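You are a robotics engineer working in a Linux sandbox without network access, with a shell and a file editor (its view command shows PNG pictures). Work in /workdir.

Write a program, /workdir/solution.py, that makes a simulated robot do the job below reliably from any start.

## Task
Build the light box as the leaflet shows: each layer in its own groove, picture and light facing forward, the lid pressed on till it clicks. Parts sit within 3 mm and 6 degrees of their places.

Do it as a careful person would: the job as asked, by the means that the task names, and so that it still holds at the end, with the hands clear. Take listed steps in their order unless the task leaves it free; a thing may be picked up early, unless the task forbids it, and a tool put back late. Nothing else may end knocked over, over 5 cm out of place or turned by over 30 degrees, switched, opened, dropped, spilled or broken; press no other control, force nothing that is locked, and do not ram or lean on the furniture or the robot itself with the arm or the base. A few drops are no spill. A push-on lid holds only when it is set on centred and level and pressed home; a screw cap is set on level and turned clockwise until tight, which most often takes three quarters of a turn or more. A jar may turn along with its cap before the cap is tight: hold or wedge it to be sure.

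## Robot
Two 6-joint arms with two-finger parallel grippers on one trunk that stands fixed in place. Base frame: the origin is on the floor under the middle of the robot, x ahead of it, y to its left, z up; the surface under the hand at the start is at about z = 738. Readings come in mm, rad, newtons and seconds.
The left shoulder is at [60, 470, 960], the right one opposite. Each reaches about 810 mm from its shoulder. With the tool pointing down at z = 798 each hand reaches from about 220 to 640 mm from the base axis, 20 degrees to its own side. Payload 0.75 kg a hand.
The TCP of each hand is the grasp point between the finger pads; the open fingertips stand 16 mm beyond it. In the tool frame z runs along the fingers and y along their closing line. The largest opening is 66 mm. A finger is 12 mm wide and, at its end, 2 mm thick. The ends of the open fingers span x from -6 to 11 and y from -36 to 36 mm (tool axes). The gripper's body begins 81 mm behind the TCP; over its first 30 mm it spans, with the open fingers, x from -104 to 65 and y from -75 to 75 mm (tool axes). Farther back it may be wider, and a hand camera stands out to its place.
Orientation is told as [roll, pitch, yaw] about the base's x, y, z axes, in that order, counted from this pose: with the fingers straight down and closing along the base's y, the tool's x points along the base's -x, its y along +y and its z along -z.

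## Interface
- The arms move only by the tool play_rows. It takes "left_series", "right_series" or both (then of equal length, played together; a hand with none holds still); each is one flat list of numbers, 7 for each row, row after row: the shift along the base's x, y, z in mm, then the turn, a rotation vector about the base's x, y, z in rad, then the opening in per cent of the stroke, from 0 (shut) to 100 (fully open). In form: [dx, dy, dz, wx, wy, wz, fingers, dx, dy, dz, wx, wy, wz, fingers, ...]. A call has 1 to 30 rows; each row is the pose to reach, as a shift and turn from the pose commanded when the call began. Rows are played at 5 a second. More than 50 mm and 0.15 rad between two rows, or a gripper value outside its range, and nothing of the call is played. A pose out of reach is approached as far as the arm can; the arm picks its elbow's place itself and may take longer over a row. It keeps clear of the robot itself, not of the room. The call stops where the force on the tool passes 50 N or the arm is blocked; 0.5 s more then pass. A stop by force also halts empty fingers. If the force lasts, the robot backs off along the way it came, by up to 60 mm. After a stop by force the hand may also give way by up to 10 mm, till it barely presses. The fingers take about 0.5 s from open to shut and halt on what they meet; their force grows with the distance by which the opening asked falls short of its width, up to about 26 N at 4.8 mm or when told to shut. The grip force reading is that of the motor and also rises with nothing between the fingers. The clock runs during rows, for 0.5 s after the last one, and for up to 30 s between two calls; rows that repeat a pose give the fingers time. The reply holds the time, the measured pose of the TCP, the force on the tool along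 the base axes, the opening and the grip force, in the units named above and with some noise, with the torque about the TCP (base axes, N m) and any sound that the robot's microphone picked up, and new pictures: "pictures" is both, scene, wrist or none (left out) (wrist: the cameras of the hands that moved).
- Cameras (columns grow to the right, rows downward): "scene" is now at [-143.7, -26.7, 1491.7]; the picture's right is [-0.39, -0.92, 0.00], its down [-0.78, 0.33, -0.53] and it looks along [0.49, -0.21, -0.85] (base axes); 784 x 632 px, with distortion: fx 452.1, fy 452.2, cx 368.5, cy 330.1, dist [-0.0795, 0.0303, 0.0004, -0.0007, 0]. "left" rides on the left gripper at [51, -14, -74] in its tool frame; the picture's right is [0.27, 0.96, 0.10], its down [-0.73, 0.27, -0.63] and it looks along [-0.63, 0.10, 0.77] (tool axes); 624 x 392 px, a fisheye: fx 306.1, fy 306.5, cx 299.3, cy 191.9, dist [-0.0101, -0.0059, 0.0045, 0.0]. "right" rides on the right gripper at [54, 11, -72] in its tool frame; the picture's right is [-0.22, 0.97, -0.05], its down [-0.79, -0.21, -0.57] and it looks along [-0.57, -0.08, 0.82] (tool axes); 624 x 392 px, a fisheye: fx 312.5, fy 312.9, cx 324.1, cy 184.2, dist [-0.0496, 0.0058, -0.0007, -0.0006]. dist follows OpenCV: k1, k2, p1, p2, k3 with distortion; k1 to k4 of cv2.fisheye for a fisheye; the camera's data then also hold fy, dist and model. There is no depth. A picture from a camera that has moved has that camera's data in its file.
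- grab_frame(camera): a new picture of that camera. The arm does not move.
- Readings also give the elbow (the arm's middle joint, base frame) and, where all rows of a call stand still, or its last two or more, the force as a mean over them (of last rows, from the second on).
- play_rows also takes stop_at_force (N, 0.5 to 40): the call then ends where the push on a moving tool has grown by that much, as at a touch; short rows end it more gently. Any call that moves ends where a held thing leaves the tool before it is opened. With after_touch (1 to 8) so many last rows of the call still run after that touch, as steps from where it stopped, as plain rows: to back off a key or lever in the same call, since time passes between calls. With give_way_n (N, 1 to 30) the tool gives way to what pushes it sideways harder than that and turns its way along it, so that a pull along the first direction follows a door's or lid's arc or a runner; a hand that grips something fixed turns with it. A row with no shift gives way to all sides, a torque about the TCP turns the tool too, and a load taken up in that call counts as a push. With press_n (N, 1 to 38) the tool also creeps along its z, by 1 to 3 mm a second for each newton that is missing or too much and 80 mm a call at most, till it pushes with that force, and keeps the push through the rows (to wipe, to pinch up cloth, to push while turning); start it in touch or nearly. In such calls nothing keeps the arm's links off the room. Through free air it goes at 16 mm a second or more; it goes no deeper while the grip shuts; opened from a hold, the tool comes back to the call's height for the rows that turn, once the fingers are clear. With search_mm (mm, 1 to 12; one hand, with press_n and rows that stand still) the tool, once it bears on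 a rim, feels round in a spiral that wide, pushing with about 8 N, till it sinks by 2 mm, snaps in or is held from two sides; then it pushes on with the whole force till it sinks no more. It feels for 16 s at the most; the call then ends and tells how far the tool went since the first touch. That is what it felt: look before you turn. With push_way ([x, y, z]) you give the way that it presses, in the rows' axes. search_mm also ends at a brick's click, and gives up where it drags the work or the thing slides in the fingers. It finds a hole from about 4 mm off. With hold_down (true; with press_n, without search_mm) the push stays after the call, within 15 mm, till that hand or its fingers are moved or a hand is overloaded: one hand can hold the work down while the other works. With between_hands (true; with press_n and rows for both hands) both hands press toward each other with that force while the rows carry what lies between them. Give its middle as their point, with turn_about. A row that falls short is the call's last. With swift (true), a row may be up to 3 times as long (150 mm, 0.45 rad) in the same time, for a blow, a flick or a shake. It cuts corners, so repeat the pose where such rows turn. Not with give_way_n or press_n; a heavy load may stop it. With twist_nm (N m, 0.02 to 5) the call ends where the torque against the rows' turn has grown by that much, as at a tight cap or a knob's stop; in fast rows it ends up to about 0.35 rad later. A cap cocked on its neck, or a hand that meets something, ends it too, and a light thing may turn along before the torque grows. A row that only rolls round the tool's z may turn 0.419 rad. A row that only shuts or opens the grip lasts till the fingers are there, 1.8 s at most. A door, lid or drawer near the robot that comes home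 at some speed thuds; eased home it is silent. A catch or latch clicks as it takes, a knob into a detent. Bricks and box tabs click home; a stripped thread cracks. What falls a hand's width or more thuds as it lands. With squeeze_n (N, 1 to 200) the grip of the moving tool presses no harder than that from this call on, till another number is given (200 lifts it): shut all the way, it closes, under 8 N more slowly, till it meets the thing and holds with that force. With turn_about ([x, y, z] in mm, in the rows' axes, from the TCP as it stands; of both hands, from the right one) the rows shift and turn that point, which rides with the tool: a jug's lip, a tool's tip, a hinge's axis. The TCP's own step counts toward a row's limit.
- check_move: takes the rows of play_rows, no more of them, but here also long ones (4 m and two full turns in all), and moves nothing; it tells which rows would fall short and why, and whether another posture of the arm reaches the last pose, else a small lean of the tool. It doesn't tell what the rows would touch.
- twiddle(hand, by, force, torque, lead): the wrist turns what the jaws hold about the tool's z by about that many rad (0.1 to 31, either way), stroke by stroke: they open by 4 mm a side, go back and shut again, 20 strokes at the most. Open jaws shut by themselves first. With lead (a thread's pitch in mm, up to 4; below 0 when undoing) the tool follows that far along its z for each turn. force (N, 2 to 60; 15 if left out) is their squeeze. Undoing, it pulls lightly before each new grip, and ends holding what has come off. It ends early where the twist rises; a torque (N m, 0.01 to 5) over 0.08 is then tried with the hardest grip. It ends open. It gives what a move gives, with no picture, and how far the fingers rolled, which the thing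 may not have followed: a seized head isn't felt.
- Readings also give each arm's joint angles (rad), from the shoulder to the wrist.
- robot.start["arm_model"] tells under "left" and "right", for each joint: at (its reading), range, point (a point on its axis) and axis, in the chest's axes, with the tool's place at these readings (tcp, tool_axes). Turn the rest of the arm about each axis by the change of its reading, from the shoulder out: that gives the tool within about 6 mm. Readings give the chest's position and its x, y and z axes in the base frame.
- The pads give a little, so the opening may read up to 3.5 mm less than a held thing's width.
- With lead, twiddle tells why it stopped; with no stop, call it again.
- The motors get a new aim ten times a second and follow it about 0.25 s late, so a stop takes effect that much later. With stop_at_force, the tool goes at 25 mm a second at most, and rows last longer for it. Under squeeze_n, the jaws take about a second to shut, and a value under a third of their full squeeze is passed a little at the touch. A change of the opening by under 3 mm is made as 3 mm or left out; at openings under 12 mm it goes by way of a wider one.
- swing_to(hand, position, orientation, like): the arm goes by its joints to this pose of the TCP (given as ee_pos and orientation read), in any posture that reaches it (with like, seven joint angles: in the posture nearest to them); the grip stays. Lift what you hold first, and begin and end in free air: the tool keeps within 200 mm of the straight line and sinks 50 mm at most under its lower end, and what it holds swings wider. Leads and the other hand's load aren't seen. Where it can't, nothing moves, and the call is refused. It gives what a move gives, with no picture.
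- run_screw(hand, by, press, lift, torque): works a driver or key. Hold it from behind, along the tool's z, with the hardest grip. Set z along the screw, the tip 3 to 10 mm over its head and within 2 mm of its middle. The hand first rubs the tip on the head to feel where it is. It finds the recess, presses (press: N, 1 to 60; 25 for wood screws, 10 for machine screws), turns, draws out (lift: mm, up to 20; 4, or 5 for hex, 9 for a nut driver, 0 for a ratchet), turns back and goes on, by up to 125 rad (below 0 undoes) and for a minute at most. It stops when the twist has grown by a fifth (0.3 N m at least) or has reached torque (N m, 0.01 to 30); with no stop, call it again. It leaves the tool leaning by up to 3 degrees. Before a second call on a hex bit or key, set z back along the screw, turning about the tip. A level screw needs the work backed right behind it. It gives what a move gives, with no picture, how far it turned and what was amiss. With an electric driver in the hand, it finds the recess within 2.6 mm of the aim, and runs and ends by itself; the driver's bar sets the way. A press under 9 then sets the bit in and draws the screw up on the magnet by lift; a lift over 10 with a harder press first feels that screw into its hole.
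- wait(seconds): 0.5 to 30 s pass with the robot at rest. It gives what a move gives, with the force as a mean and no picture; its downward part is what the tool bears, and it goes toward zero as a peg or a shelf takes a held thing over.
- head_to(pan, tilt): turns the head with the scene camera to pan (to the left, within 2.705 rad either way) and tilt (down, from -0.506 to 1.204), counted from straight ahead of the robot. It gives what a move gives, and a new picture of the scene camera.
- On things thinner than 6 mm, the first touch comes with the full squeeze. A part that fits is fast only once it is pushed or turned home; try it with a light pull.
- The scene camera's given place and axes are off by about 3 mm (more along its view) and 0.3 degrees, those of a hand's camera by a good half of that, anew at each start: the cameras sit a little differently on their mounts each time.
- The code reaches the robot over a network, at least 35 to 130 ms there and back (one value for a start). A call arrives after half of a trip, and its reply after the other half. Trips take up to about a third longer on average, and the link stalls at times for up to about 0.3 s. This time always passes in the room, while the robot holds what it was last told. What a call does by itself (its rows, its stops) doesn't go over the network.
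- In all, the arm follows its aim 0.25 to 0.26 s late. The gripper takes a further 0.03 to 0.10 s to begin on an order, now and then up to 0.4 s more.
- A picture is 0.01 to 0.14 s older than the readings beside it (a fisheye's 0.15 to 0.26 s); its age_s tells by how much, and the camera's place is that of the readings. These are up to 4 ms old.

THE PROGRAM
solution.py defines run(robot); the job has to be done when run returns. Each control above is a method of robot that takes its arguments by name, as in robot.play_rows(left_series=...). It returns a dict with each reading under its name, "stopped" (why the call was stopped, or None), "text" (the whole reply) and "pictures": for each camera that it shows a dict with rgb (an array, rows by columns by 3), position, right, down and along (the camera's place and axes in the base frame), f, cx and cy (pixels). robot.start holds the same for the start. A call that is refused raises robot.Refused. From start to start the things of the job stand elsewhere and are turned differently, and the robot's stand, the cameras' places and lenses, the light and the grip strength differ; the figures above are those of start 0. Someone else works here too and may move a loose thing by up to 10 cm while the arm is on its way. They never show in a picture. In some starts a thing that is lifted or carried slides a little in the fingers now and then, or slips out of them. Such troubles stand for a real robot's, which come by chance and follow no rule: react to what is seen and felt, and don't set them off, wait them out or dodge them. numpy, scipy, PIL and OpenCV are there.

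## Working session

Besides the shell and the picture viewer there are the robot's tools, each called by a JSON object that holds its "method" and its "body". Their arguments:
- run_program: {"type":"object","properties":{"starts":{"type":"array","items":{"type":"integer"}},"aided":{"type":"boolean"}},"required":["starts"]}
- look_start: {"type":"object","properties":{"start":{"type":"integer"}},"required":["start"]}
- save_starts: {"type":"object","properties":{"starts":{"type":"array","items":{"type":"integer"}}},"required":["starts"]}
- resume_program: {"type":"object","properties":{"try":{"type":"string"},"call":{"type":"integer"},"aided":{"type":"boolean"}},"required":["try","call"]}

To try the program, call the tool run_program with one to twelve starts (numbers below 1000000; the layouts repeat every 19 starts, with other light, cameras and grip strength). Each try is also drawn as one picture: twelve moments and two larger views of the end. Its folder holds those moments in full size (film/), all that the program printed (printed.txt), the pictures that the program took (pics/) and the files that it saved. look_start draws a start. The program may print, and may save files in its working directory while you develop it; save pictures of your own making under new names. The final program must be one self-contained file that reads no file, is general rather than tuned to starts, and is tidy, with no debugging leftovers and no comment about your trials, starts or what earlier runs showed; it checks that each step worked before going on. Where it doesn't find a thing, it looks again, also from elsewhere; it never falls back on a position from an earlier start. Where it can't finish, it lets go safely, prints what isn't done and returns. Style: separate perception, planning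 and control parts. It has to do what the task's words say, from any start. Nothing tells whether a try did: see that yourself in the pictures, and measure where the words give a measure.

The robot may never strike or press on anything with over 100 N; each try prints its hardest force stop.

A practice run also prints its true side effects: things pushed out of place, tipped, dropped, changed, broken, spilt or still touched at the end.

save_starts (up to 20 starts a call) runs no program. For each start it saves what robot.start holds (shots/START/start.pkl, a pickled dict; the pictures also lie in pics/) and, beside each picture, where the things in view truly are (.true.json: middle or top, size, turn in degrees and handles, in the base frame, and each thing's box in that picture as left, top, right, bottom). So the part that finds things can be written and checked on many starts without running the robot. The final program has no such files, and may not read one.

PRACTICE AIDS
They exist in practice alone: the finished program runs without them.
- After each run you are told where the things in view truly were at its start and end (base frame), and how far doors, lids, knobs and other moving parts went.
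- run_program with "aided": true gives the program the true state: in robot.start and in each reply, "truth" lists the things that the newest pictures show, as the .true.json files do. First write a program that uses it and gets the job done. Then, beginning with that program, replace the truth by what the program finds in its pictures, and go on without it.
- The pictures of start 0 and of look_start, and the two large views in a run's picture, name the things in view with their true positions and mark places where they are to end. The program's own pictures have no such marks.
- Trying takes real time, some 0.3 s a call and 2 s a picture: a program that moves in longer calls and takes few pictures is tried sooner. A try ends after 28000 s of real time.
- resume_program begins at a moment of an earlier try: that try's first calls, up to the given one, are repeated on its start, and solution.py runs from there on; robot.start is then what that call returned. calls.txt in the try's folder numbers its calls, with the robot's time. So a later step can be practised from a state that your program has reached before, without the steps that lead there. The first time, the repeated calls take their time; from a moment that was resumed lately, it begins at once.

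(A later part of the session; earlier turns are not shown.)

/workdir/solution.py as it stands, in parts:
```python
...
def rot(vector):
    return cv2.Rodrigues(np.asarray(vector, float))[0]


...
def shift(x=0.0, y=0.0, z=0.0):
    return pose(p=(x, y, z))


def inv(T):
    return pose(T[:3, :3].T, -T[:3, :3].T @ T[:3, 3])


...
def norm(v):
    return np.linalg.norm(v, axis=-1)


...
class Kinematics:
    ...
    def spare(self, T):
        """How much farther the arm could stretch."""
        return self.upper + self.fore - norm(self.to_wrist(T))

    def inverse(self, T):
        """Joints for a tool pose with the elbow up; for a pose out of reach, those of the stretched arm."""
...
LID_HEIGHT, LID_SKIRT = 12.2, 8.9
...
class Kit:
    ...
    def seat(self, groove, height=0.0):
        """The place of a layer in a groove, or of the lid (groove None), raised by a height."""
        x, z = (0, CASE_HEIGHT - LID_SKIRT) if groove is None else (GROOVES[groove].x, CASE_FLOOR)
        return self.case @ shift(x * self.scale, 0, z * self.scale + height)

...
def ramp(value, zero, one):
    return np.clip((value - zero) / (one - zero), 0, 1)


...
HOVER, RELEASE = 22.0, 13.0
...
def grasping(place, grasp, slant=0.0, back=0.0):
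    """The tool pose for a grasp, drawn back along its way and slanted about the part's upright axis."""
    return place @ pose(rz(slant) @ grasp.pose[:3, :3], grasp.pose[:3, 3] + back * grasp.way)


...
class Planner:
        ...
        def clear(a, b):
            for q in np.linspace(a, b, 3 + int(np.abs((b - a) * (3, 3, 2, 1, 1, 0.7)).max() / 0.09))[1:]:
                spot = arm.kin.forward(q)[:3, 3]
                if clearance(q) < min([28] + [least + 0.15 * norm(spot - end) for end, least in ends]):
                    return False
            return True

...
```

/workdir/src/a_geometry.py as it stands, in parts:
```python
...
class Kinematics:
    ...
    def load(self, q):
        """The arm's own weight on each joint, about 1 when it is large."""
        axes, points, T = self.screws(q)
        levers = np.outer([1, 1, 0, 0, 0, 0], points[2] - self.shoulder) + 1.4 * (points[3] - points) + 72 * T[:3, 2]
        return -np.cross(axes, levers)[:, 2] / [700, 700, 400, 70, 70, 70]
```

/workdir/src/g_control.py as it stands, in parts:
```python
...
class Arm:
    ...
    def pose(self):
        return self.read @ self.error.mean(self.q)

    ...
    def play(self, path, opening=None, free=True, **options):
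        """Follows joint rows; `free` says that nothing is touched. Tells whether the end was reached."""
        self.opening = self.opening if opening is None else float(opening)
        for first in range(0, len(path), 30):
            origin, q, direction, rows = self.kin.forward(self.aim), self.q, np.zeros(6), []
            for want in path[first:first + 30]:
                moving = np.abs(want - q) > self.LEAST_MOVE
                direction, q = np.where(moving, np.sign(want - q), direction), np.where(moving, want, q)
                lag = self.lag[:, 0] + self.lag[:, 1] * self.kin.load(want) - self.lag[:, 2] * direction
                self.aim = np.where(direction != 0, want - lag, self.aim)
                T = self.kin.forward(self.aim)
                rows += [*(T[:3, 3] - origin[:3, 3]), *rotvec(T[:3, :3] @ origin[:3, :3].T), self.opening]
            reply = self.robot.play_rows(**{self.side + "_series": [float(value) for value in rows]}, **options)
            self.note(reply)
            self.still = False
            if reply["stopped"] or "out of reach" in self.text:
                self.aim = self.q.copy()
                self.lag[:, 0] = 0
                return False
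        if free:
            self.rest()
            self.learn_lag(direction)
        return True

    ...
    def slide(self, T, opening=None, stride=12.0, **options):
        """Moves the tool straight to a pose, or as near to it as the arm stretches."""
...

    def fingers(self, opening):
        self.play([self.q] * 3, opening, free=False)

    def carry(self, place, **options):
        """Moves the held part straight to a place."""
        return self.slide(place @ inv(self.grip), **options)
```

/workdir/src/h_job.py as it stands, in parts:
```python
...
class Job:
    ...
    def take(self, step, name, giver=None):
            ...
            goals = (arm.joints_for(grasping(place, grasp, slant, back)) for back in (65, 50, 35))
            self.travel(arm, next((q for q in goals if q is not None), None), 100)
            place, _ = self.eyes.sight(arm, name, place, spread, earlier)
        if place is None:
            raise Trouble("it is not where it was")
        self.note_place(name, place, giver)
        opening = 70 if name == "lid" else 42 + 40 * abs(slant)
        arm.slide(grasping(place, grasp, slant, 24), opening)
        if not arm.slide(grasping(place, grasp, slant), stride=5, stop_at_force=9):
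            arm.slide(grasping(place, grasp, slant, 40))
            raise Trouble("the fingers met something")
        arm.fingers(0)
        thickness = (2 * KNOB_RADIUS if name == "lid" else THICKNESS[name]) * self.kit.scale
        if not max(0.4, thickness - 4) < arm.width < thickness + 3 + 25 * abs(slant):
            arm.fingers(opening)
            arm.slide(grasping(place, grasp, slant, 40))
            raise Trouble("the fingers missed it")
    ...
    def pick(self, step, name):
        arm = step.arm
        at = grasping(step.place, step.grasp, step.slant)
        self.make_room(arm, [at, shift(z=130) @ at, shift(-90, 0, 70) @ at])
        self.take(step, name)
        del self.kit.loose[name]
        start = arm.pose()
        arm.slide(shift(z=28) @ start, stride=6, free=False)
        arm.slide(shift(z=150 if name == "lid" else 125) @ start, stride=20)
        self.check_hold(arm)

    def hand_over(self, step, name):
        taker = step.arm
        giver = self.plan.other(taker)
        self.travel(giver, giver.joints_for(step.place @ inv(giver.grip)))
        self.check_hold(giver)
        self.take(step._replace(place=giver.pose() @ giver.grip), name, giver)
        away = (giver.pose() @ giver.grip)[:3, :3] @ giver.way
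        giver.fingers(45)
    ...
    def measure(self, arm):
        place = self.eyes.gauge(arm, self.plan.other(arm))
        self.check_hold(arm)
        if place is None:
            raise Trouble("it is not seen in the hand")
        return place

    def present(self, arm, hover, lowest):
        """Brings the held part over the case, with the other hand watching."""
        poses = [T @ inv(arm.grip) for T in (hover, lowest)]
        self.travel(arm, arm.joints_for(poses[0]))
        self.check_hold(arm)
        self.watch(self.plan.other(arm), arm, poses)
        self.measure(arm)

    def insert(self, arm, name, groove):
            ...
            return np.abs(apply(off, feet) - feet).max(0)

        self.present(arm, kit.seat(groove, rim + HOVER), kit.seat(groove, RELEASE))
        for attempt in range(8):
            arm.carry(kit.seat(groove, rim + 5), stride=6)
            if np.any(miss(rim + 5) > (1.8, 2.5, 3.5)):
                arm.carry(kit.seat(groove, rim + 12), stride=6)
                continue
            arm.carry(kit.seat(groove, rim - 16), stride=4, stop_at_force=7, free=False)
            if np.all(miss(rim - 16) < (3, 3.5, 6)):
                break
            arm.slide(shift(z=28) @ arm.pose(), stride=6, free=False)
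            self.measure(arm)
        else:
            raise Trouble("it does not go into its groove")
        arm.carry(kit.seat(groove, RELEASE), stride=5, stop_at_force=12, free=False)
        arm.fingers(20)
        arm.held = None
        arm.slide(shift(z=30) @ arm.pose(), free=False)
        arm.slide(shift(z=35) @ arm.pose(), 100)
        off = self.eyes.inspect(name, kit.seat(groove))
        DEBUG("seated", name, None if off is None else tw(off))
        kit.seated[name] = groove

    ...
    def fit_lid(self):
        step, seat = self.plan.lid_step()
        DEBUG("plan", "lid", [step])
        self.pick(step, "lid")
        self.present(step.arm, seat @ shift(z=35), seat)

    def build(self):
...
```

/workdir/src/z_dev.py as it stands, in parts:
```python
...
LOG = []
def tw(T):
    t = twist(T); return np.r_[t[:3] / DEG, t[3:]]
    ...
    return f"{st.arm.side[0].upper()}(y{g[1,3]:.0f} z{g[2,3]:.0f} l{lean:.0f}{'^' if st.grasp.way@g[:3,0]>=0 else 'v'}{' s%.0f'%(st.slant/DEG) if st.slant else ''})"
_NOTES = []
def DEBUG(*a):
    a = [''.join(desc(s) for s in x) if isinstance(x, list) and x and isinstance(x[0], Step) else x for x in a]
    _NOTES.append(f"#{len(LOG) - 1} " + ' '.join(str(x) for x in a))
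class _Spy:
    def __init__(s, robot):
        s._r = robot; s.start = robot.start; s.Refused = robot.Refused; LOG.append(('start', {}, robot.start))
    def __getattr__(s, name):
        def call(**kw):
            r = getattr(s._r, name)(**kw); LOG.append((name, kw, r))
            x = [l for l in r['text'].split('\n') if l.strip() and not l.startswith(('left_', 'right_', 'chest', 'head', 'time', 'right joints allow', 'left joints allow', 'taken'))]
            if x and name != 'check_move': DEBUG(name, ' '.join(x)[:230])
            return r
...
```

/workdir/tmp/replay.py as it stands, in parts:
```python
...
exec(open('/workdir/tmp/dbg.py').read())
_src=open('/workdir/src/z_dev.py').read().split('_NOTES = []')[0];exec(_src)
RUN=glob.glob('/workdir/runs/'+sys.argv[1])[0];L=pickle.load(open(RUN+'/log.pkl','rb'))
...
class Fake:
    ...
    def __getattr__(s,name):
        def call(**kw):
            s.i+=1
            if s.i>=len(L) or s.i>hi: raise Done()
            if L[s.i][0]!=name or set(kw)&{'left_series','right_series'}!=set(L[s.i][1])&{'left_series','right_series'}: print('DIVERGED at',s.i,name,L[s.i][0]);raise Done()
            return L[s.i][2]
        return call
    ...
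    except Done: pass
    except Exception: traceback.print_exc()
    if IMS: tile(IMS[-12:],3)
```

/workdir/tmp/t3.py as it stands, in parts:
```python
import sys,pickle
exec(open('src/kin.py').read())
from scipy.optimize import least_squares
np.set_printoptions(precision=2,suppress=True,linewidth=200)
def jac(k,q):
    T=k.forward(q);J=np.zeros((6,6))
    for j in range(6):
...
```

View /workdir/tmp/a.png

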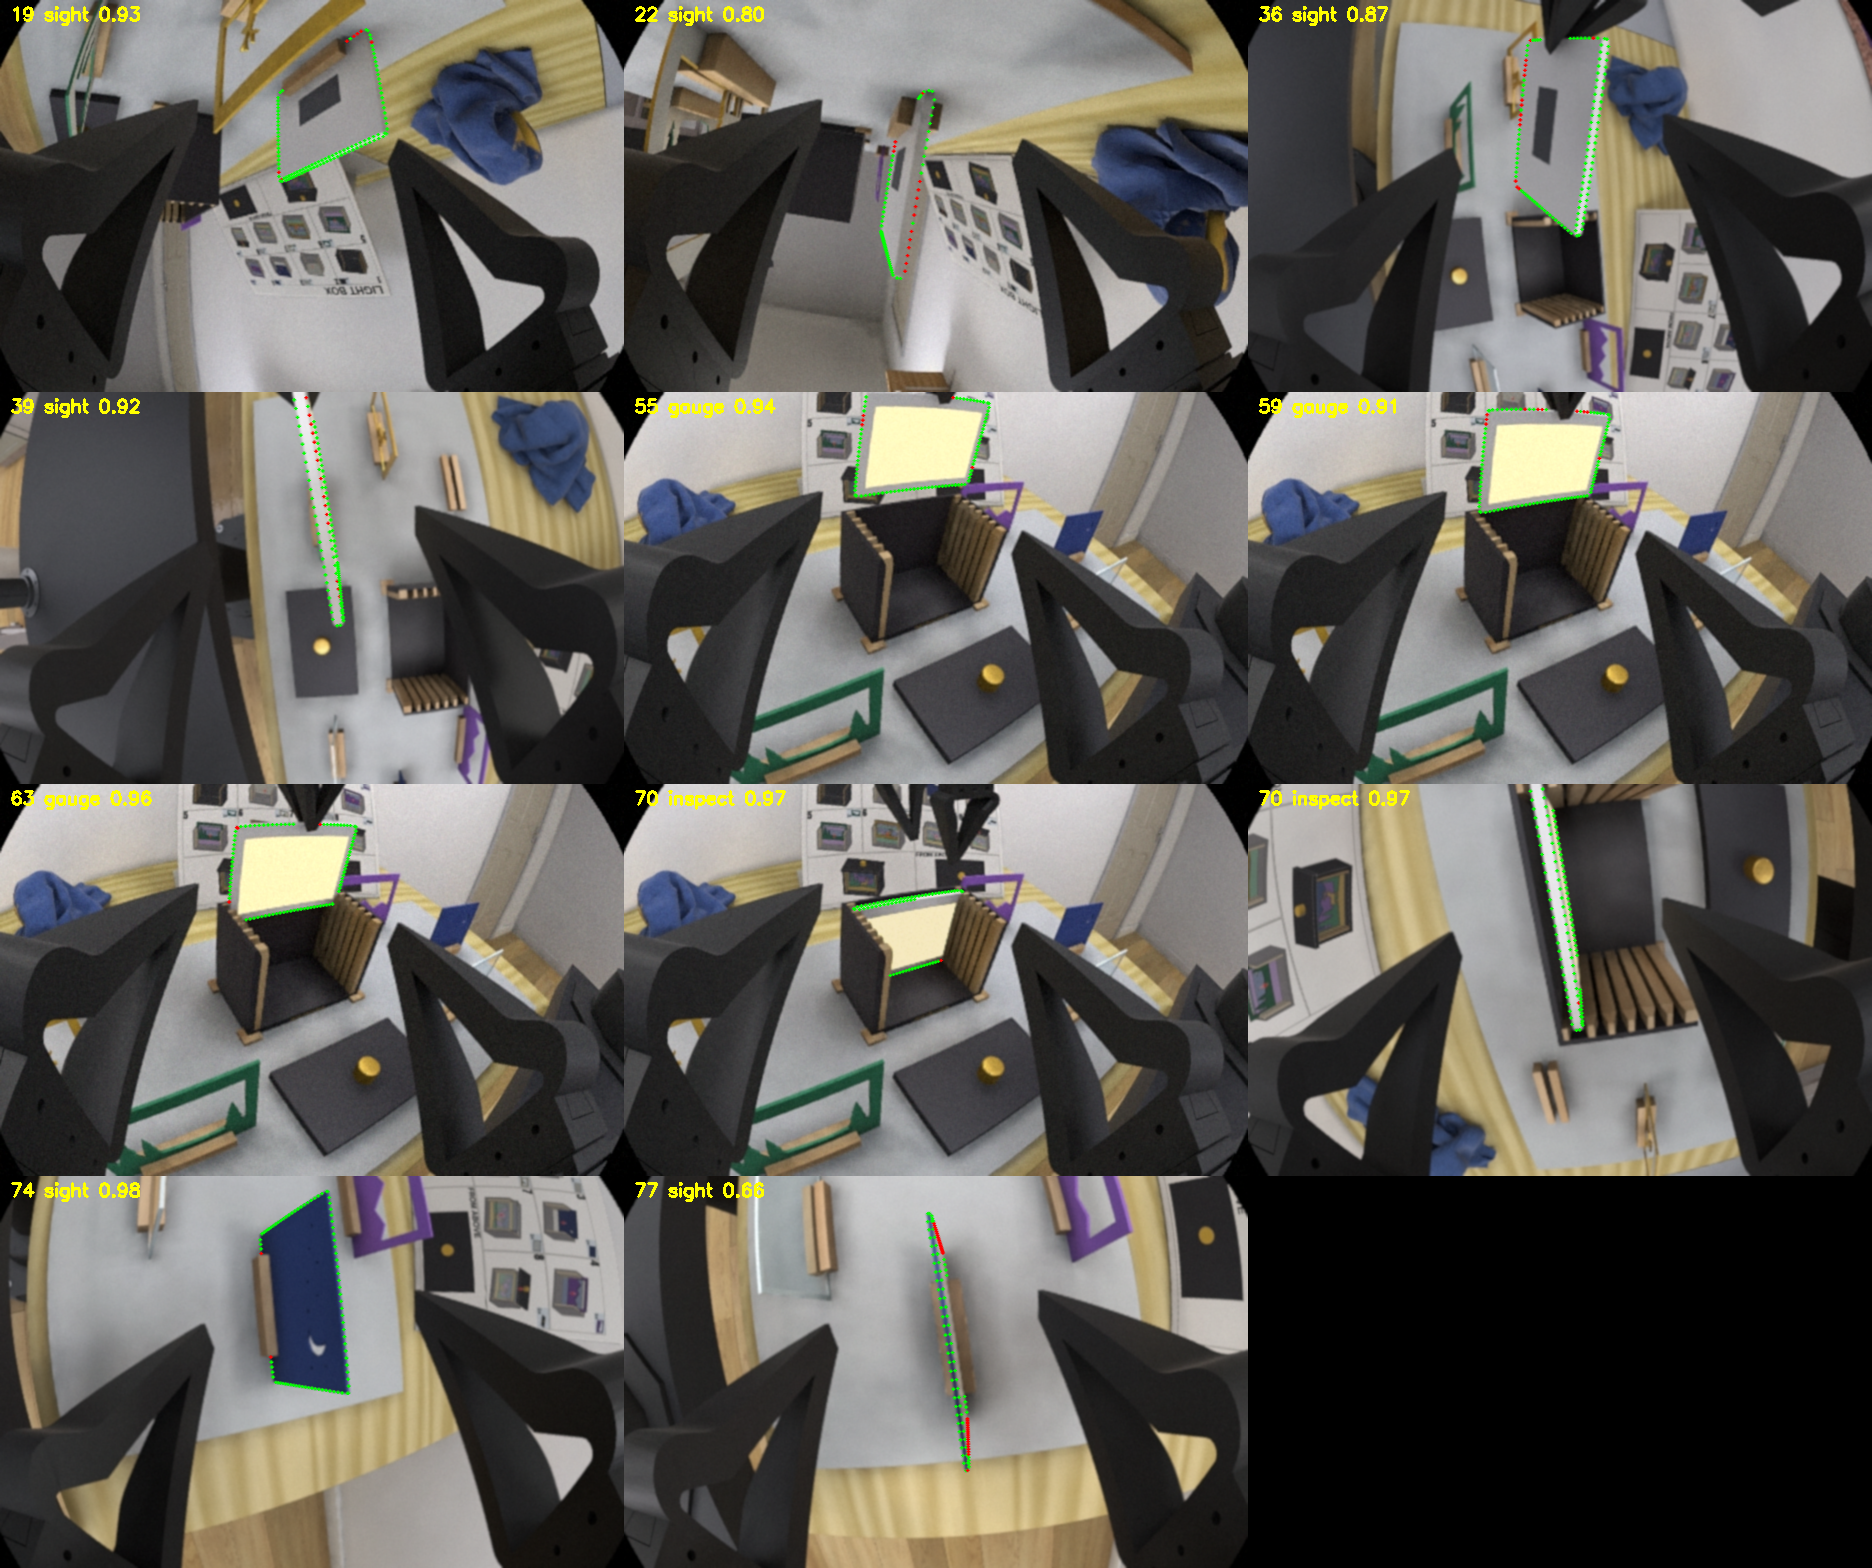

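```bash
cd /workdir && cat > tmp/calls.py <<'EOF'
import pickle,sys,glob,numpy as np
L=pickle.load(open(glob.glob('/workdir/runs/'+sys.argv[1])[0]+'/log.pkl','rb'))
np.set_printoptions(precision=1,suppress=True,linewidth=200)
for i,(n,k,r) in enumerate(L):
    if not int(sys.argv[2])<=i<=int(sys.argv[3]) or n!='play_rows': continue
    o={a:b for a,b in k.items() if not a.endswith('series')}
    if len(sys.argv)>4 and not o: continue
    for s in ('left','right'):
        if s+'_series' in k:
            R=np.reshape(k[s+'_series'],(-1,7));print(i,s[0],len(R),'d',R[-1,:3],f'o{R[-1,6]:.0f}','p',np.array(r[s+'_ee_pos']),'F',np.array(r[s+'_wrist_force']),'w',r[s+'_grip_width'],*o.values(),'STOP' if r['stopped'] else '')
EOF
python3 tmp/calls.py '008*' 0 204 o; python3 tmp/calls.py '008*' 200 210; python3 tmp/replay.py '008*' 150 210 | grep -v -e miss -e regis
```

```text
25 l 5 d [ -1.2 -24.7   1.2] o42 p [530.2 110.2 787.5] F [-16.2   8.    7. ] w 28.0 9 
42 r 5 d [ -0.7  11.8 -21. ] o42 p [ 336.7  -42.2 1043. ] F [0.3 0.6 5.3] w 28.0 9 
60 r 6 d [  1.2  -1.2 -22.2] o0 p [ 462.7 -172.5  937.5] F [0.6 1.1 4.9] w 4.6 7 
64 r 14 d [ -0.3   2.2 -67.8] o0 p [ 462.6 -171.6  869.5] F [1.2 1.8 4.1] w 4.6 12 
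80 r 5 d [ -1.4   0.5 -23.8] o42 p [ 384.4 -450.5  838.8] F [ 2.2 -0.6  4.9] w 27.6 9 
96 r 6 d [  0.5  -0.4 -21.3] o0 p [ 447.  -165.3  931.2] F [1.2 0.  5.8] w 1.8 7 
100 r 15 d [ -0.6   0.1 -70.7] o0 p [ 445.6 -164.1  860.5] F [1.8 0.8 4.8] w 1.8 12 
115 r 5 d [ -2.5   1.9 -24.2] o42 p [ 496.4 -347.1  837.1] F [-2.5 -0.3  3.6] w 28.0 9 
137 r 6 d [  0.1  -0.5 -21. ] o0 p [ 434.6 -164.1  930.9] F [ 1.6 -0.1  5.4] w 1.8 7 
141 r 15 d [ -0.8   0.2 -70.8] o0 p [ 435.1 -163.7  858.2] F [1.1 0.5 6.1] w 1.8 12 
163 r 6 d [ -0.5  -0.3 -24.5] o42 p [322.9  21.3 839.4] F [1.1 0.2 5.1] w 27.7 9 
180 r 6 d [  1.1  -1.2 -21.3] o0 p [ 425.3 -163.8  931. ] F [1.6 1.4 5.1] w 1.8 7 
184 r 14 d [ -3.    2.2 -70. ] o0 p [ 422.2 -163.1  862.4] F [2.1 1.  5.1] w 1.8 12 
200 r 30 d [14.6 -8.2 19.1] o100 p [446.7  12.9 909.9] F [-8.6 -8.4  0.2] w 65.6 
201 r 9 d [-18.5  86.8  -7.8] o100 p [430.   97.5 900.5] F [-16.5 -20.3  -2. ] w 65.6 
204 r 4 d [  0.3   0.3 -44.7] o42 p [429.1  99.7 860.7] F [1.7 2.2 5.3] w 27.6 
206 r 6 d [ -4.3   1.7 -24.5] o42 p [425.4  98.6 833.9] F [-10.2 -10.3  -2.1] w 27.6 9 STOP
207 r 4 d [ 9.3  4.8 77.6] o42 p [433.5 105.2 891.1] F [ 0.6  1.2 -7.6] w 27.6 
#155 sight 0.84 n97 t0.0 [ 0.1  0.7  0.8 -0.6 -1.5 -0.2] [-0.1 -0.  -0.1  0.9  0.8  0.2]
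#160 sight 0.70 n97 t0.0 [-0.   1.  -0.2 -0.7  0.8  0.3] [-0.1  0.  -0.  -0.4  0.1  0.2]
#175 gauge 0.97 n97 t0.0 [-0.1 -0.3 -0.4 -0.9 -0.6  1.9]
#179 gauge 0.95 n97 t0.0 [-1.1 -0.4 -0.4 -0.3 -0.4  0.4]
#183 gauge 0.97 n86 t0.0 [ 0.1 -0.4  0.   0.4  0.1 -0.6]
#190 inspect 0.90 n121 t0.0 [-0.1  0.5 -0.  -0.3  0.2  0.7]
#190 seated fir [-0.1  0.5 -0.  -0.3  0.2  0.7]
#190 plan stag R(y-25 z96 l-40^)
#198 sight 0.98 n92 t0.0 [ 0.   0.9  1.  -1.   0.3 -0.3] [-0.1 -0.  -0.   0.1  0.5 -0.2]
#203 sight 0.88 n92 t0.0 [ 0.   2.2 -0.4 -0.3  1.   0.1] [-0.2 -0.1 -0.1 -0.6  0.1 -0. ]Traceback (most recent call last):
  File "/workdir/tmp/replay.py", line 35, in <module>
    try: run(F)
         ~~~^^^
  File "/workdir/src/h_job.py", line 215, in run
    Job(robot).build()
    ~~~~~~~~~~~~~~~~^^
  File "/workdir/src/h_job.py", line 210, in build
    self.fit_layer(name, groove)
    ~~~~~~~~~~~~~~^^^^^^^^^^^^^^
  File "/workdir/src/h_job.py", line 196, in fit_layer
    self.pick(steps[0], name)
    ~~~~~~~~~^^^^^^^^^^^^^^^^
  File "/workdir/src/h_job.py", line 123, in pick
    self.take(step, name)
    ~~~~~~~~~^^^^^^^^^^^^
  File "/workdir/src/h_job.py", line 103, in take
    raise Trouble("the fingers met something")
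Trouble: the fingers met something
```

View /workdir/tmp/a.png

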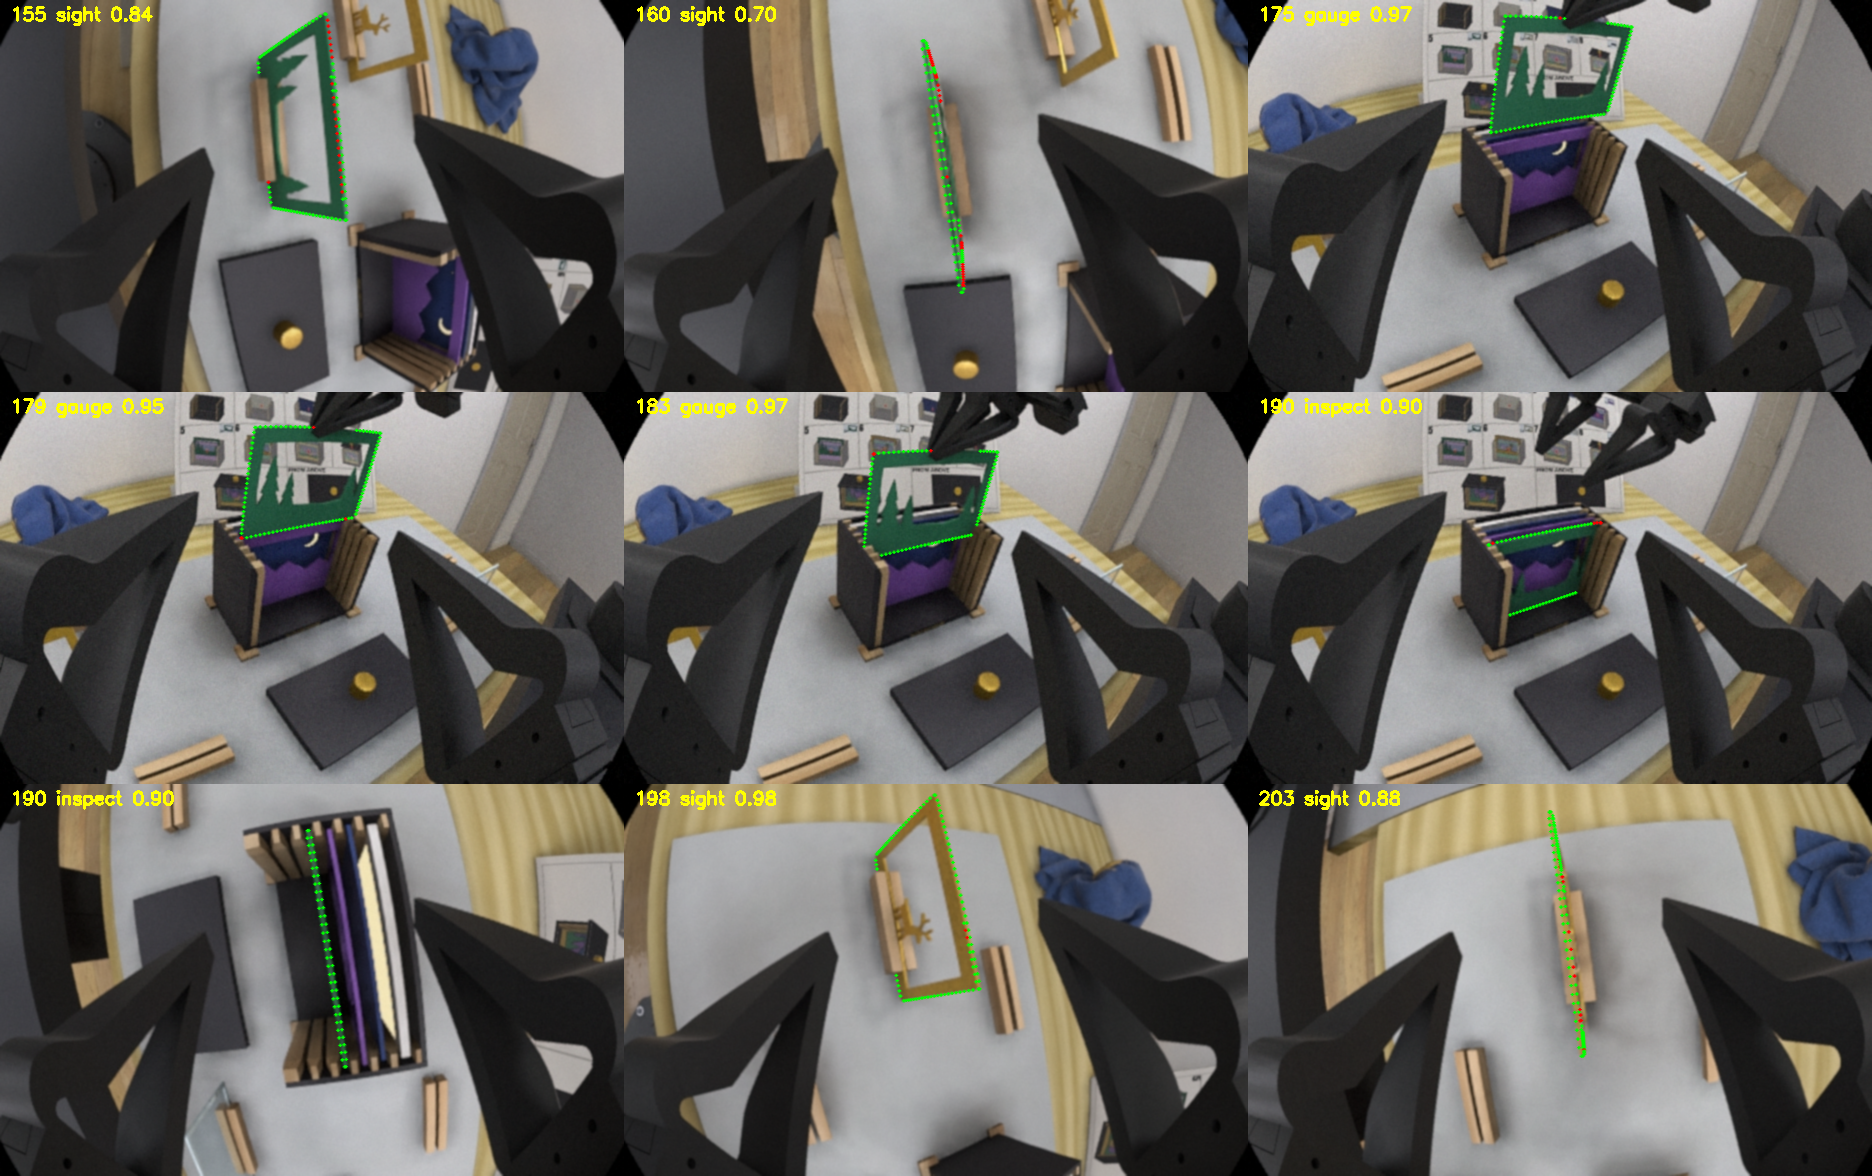

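```bash
cd /workdir && python3 - <<'EOF'
p='src/g_control.py';s=open(p).read()
s=s.replace('''                self.aim = self.q.copy()
                self.lag[:, 0] = 0
                return False
''','''                if "measured one" in self.text:
                    self.lag[:, 0] = lag = 0
                self.aim = self.q - lag
                self.lag_doubt[:, 0, 0] += 4e-3 ** 2
                return False
''')
s=s.replace('''    def fingers(self, opening):''','''    def feel(self, T, force):
        """Slides to a pose and stops at a touch. Tells whether it got there.

        Friction in the joints of a stretched arm reads like a touch, so it goes on while it still makes way.
        """
        force += 14 * ramp(self.kin.spare(T), 90, 15)
        left = np.inf
        for _ in range(4):
            arrived = self.slide(T, stride=4.5, stop_at_force=float(force), free=False)
            before, left = left, norm(self.pose()[:3, 3] - T[:3, 3])
            if arrived or left < 3.5:
                return left < 8
            if left > before - 4:
                break
        return False

    def fingers(self, opening):''')
open(p,'w').write(s)
p='src/h_job.py';s=open(p).read()
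s=s.replace("if not arm.slide(grasping(place, grasp, slant), stride=5, stop_at_force=9):","if not arm.feel(grasping(place, grasp, slant), 10):")
s=s.replace("arm.carry(kit.seat(groove, rim - 16), stride=4, stop_at_force=7, free=False)","arm.feel(kit.seat(groove, rim - 16) @ inv(arm.grip), 7)")
s=s.replace("arm.carry(kit.seat(groove, RELEASE), stride=5, stop_at_force=12, free=False)","arm.feel(kit.seat(groove, RELEASE) @ inv(arm.grip), 12)")
s=s.replace('''        self.present(step.arm, seat @ shift(z=35), seat)
''','''        arm = step.arm
        self.present(arm, seat @ shift(z=35), seat)
        skirt = LID_SKIRT * self.kit.scale
        for attempt in range(6):
            arm.carry(seat @ shift(z=skirt + 4), stride=6)
            DEBUG("lid over", tw(inv(seat) @ self.measure(arm)))
            arm.feel(seat @ shift(z=2) @ inv(arm.grip), 6)
            off = inv(seat) @ self.measure(arm)
            DEBUG("lid down", tw(off), arm.force)
            if off[2, 3] < 5.5:
                break
            arm.slide(shift(z=14) @ arm.pose(), stride=6, free=False)
            self.measure(arm)
        for force in (12, 22, 34):
            arm.play([arm.q] * 10, free=False, press_n=force, push_way=[0, 0, -1])
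            DEBUG("pressed", force, arm.force, tw(inv(seat) @ self.measure(arm)))
''')
open(p,'w').write(s)
p='src/z_dev.py';s=open(p).read()
s=s.replace('''        s._r = robot; s.start = robot.start; s.Refused = robot.Refused; LOG.append(('start', {}, robot.start))
''','''        s._old = pickle.load(open(RESUME[0], 'rb'))[:RESUME[1] + 1] if RESUME and robot.start['time'] > 0 else []
        s._r = robot; s.start = s._old[0][2] if s._old else robot.start; s.Refused = robot.Refused; LOG.append(('start', {}, s.start))
''')
s=s.replace('''            r = getattr(s._r, name)(**kw);''','''            if len(LOG) < len(s._old):
                n, k, r = s._old[len(LOG)]
                assert n == name and ('left_series' in k) == ('left_series' in kw), ('diverged', len(LOG), n, name)
                _fix_aim(n, k); LOG.append((n, k, r)); _NOTES.clear(); return r
            r = getattr(s._r, name)(**kw);''')
s=s.replace('''_NOTES = []''','''import sys
def _fix_aim(name, kw):
    if name == 'play_rows':
        v = sys._getframe(2).f_locals; arm = v['self']; row = np.reshape(kw[arm.side + '_series'], (-1, 7))[-1]
        arm.aim = arm.kin.inverse(pose(rot(row[3:6]) @ v['origin'][:3, :3], v['origin'][:3, 3] + row[:3]))
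_NOTES = []''')
open(p,'w').write(s)
p='tmp/replay.py';s=open(p).read()
s=s.replace("            return L[s.i][2]","            _fix_aim(name,L[s.i][1]);return L[s.i][2]").replace("traceback.print_exc()","print(traceback.format_exc()[-300:])")
open(p,'w').write(s)
EOF
cat > mk.sh <<'EOF'
#!/bin/sh
# mk.sh [RUNDIR CALL] : dev build, optionally for resume_program
cd /workdir; cat src/[a-h]_*.py src/z_dev.py > solution.py
if [ -n "$1" ]; then echo "RESUME = ('/workdir/runs/$1/log.pkl', $2)" >> solution.py; else echo "RESUME = None" >> solution.py; fi
python3 -c "import ast;ast.parse(open('solution.py').read())"
EOF
sed -i 's/        if free:\n            self.rest()/XX/' src/g_control.py; python3 tmp/replay.py '008*' 189 191
```

```text
DIVERGED at 26 play_rows wait
```

```bash
cd /workdir && python3 - <<'EOF'
p='src/z_dev.py';s=open(p).read()
s=s.replace('''            if len(LOG) < len(s._old):
''','''            while len(LOG) < len(s._old) and s._old[len(LOG)][0] == 'wait' != name: LOG.append(s._old[len(LOG)])
            if len(LOG) < len(s._old):
                if name == 'wait' != s._old[len(LOG)][0]: return next(l[2] for l in LOG[::-1] if 'time' in l[2])
''')
open(p,'w').write(s)
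p='tmp/replay.py';s=open(p).read()
s=s.replace('''            s.i+=1
''','''            if name=='wait' and s.i+1<len(L) and L[s.i+1][0]!='wait': return next(l[2] for l in L[s.i::-1] if 'time' in l[2])
            s.i+=1
            while s.i<len(L) and L[s.i][0]=='wait'!=name: s.i+=1
''')
open(p,'w').write(s)
EOF
python3 tmp/replay.py '008*' 189 191; ./mk.sh 008_start5 190
```

```text
#190 register 0.91 n180 t0.1 [-0.   0.   0.   0.1  0.  -0. ] [-0.   0.   0.   0.5  0.1 -0. ]
#190 register 0.91 n215 t0.1 [-0.1  0.  -0.   0.1 -0.  -0.2] [-0.   0.   0.  -0.1 -0.1 -0.1]
#190 inspect 0.90 n121 t0.0 [-0.1  0.5 -0.  -0.3  0.2  0.7]
#190 seated fir [-0.1  0.5 -0.  -0.3  0.2  0.7]
#190 plan stag R(y-25 z96 l-40^)
```

{"method": "resume_program", "body": {"try": "008_start5", "call": 190, "aided": true}}

```text
start 5: the program ran to its end; ended at 513 s after 117 calls; force stops 0; side effects: lb lid is still touched; picture: runs/009_start5/film.png
truly, at the start (base frame, mm): fir tree layer middle [322.0, 18.0, 788.0], turned -94.0 degrees; light panel middle [523.0, 41.0, 788.0], turned 86.0 degrees; stag layer middle [429.0, 122.0, 788.0], turned -94.0 degrees; hill layer middle [496.0, -350.0, 788.0], turned -94.0 degrees; clear pane middle [294.0, -335.0, 788.0], turned -94.0 degrees; night sky layer middle [385.0, -454.0, 788.0], turned -94.0 degrees; light box lid middle [298.0, -157.0, 753.0], turned 86.0 degrees; light box case middle [433.0, -168.0, 794.0], turned -94.0 degrees; grey project board middle [391.0, -164.0, 743.0], turned -94.0 degrees; light box leaflet middle [703.0, -332.0, 854.0], turned -103.0 degrees
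truly, at the end (base frame, mm): fir tree layer middle [427.0, -166.0, 797.0], turned -94.0 degrees; stag layer middle [416.0, -166.0, 797.0], turned -94.0 degrees; hill layer middle [439.0, -168.0, 797.0], turned -94.0 degrees; clear pane middle [404.0, -165.0, 797.0], turned -94.0 degrees; light box lid middle [434.0, -167.0, 856.0], turned 86.0 degrees; light box case middle [434.0, -167.0, 794.0], turned -94.0 degrees; grey project board middle [391.0, -164.0, 743.0], turned -94.0 degrees; light box leaflet middle [703.0, -332.0, 854.0], turned -103.0 degrees; blue t-shirt middle [735.0, 100.0, 763.0], its own corners (two of the hem, then the upper outer ends) [[656.0, 101.0, 732.0], [728.0, 104.0, 732.0], [777.0, -2.0, 732.0], [686.0, 180.0, 732.0]], the middle of its top edge [817.0, 71.0, 736.0], 21% lying open
calls 308 pics 80 real 249 cpu 26
```

```bash
cd /workdir && cat runs/009_start5/notes.txt; python3 tmp/calls.py '009*' 275 310; python3 tmp/replay.py '009*' 230 296 | grep -v -e miss -e regis -e lid
```

```text
#190 seated fir [-0.1  0.5 -0.  -0.3  0.2  0.7]
#190 plan stag R(y-25 z96 l-40^)
#221 miss stag 103.07630581656151 [ 0.1  0.1 -0.2  0.   1.4 -1.4]
#225 miss stag 82.07630581656151 [-0.   0.8 -0.2  0.1  0.6  0.7]
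#232 seated stag [-0.1  0.7 -0.1 -0.5 -0.2  0.7]
#232 plan pane R(y0 z98 l-30^)
#255 miss pane 103.07630581656151 [-0.2 -0.1 -0.2  0.3 -0.  -0.3]
#259 miss pane 82.07630581656151 [-0.2  0.1 -0.   0.5 -0.2 -0.1]
#266 seated pane [-0.1 -0.5 -0.   0.1 -0.6  1.1]
#266 plan lid R(y2 z32 l15^)
#291 lid over [-0.4 -0.4 -0.4 -0.1  0.4 12.7]
#295 lid down [ 0.  -0.  -0.1  1.2 -0.2  3.3] [-0.2  1.7  3.2]
#296 play_rows heard: snap
#299 pressed 12 [ 1.1  1.6 15.4] [ 0.1  0.4  0.2  0.9 -0.5  0.4]
#303 pressed 22 [ 0.3  2.7 23.7] [-0.2  0.2  0.3  1.  -0.5  0.4]
#307 pressed 34 [-3.5  0.6 36.4] [-0.   0.3  0.2  1.1 -0.7  0.2]
276 r 6 d [ -0.4  -0.2 -24.2] o70 p [ 299.6 -156.3  771.4] F [-0.8 -2.9  4. ] w 46.0 10.0 
277 r 3 d [0. 0. 0.] o0 p [ 299.7 -156.2  771. ] F [-1.  -2.1  6.4] w 20.6 
278 r 5 d [ 4.4  6.9 43.9] o0 p [ 300.  -155.1  796. ] F [ 0.9  0.2 -8. ] w 20.6 
279 r 7 d [ -2.2  -4.4 123.6] o0 p [ 300.2 -155.6  918.8] F [ 0.1  0.7 -7.3] w 20.6 
281 r 7 d [135.3 -14.3 -23.9] o0 p [ 433.6 -166.5  909.5] F [-14.2 -12.2  -2.5] w 20.6 
283 l 30 d [ 169.4 -452.4  -60.7] o100 p [445.9 139.9 994.5] F [-1.6  0.1  4.2] w 65.6 
284 l 9 d [-156.8 -166.9  -48.3] o100 p [292.5 -26.8 944.4] F [-1.9  9.   5.1] w 65.6 
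288 r 4 d [ -2.5   1.8 -26.1] o0 p [ 434.  -165.4  887.3] F [1.4 1.7 5.4] w 20.6 
292 r 3 d [  1.   -1.4 -10.7] o0 p [ 435.  -166.6  876.9] F [0.5 2.2 4.4] w 20.6 8.713771378664717 
296 r 10 d [0. 0. 0.] o0 p [ 435.2 -166.8  874.1] F [ 1.1  1.6 15.4] w 20.6 12 [0, 0, -1] 
300 r 10 d [0. 0. 0.] o0 p [ 435.5 -166.7  874. ] F [ 0.3  2.7 23.7] w 20.6 22 [0, 0, -1] 
304 r 10 d [0. 0. 0.] o0 p [ 435.8 -166.5  873.7] F [-3.5  0.6 36.4] w 20.6 34 [0, 0, -1] 
#232 inspect 0.87 n151 t0.0 [-0.1  0.7 -0.1 -0.5 -0.2  0.7]
#232 seated stag [-0.1  0.7 -0.1 -0.5 -0.2  0.7]
#232 plan pane R(y0 z98 l-30^)
#235 sight 0.99 n86 t0.0 [ 0.  -0.2  0.6  1.4 -1.7 -0.5] [-0.   0.1  0.   1.1  0.6 -1.1]
#238 sight 0.77 n96 t0.1 [ 0.   2.2  0.2  0.1 -0.6  0.9] [-0.2 -0.  -0.1 -0.5 -0.1  1.4]
#251 gauge 0.92 n97 t0.0 [ 0.3  0.4  0.3  1.7 -1.1  0.6]
#255 gauge 0.92 n97 t0.0 [-0.2  0.1  0.2  0.5 -0.9 -0.2]
#259 gauge 0.91 n86 t0.0 [ 1.   0.7  0.4  1.3 -0.5 -1.8]
#266 inspect 0.68 n162 t0.0 [-0.1 -0.5 -0.   0.1 -0.6  1.1]
#266 seated pane [-0.1 -0.5 -0.   0.1 -0.6  1.1]
#273 sight 0.93 n149 t0.1 [-0.1 -0.   0.5 -0.1 -0.6 -0.9] [-0.  -0.3 -0.  -0.  -0.2 -1.4]
#287 gauge 0.82 n160 t0.1 [ 0.3 -0.8 -0.3  1.5 -1.1  0.7]
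#291 gauge 0.68 n158 t0.5 [ 0.6  0.5  0.3  0.1 -0.4  1.1]
#295 gauge 0.69 n154 t0.5 [ 0.1  0.4  0.4  0.5 -1.  -0. ]
```

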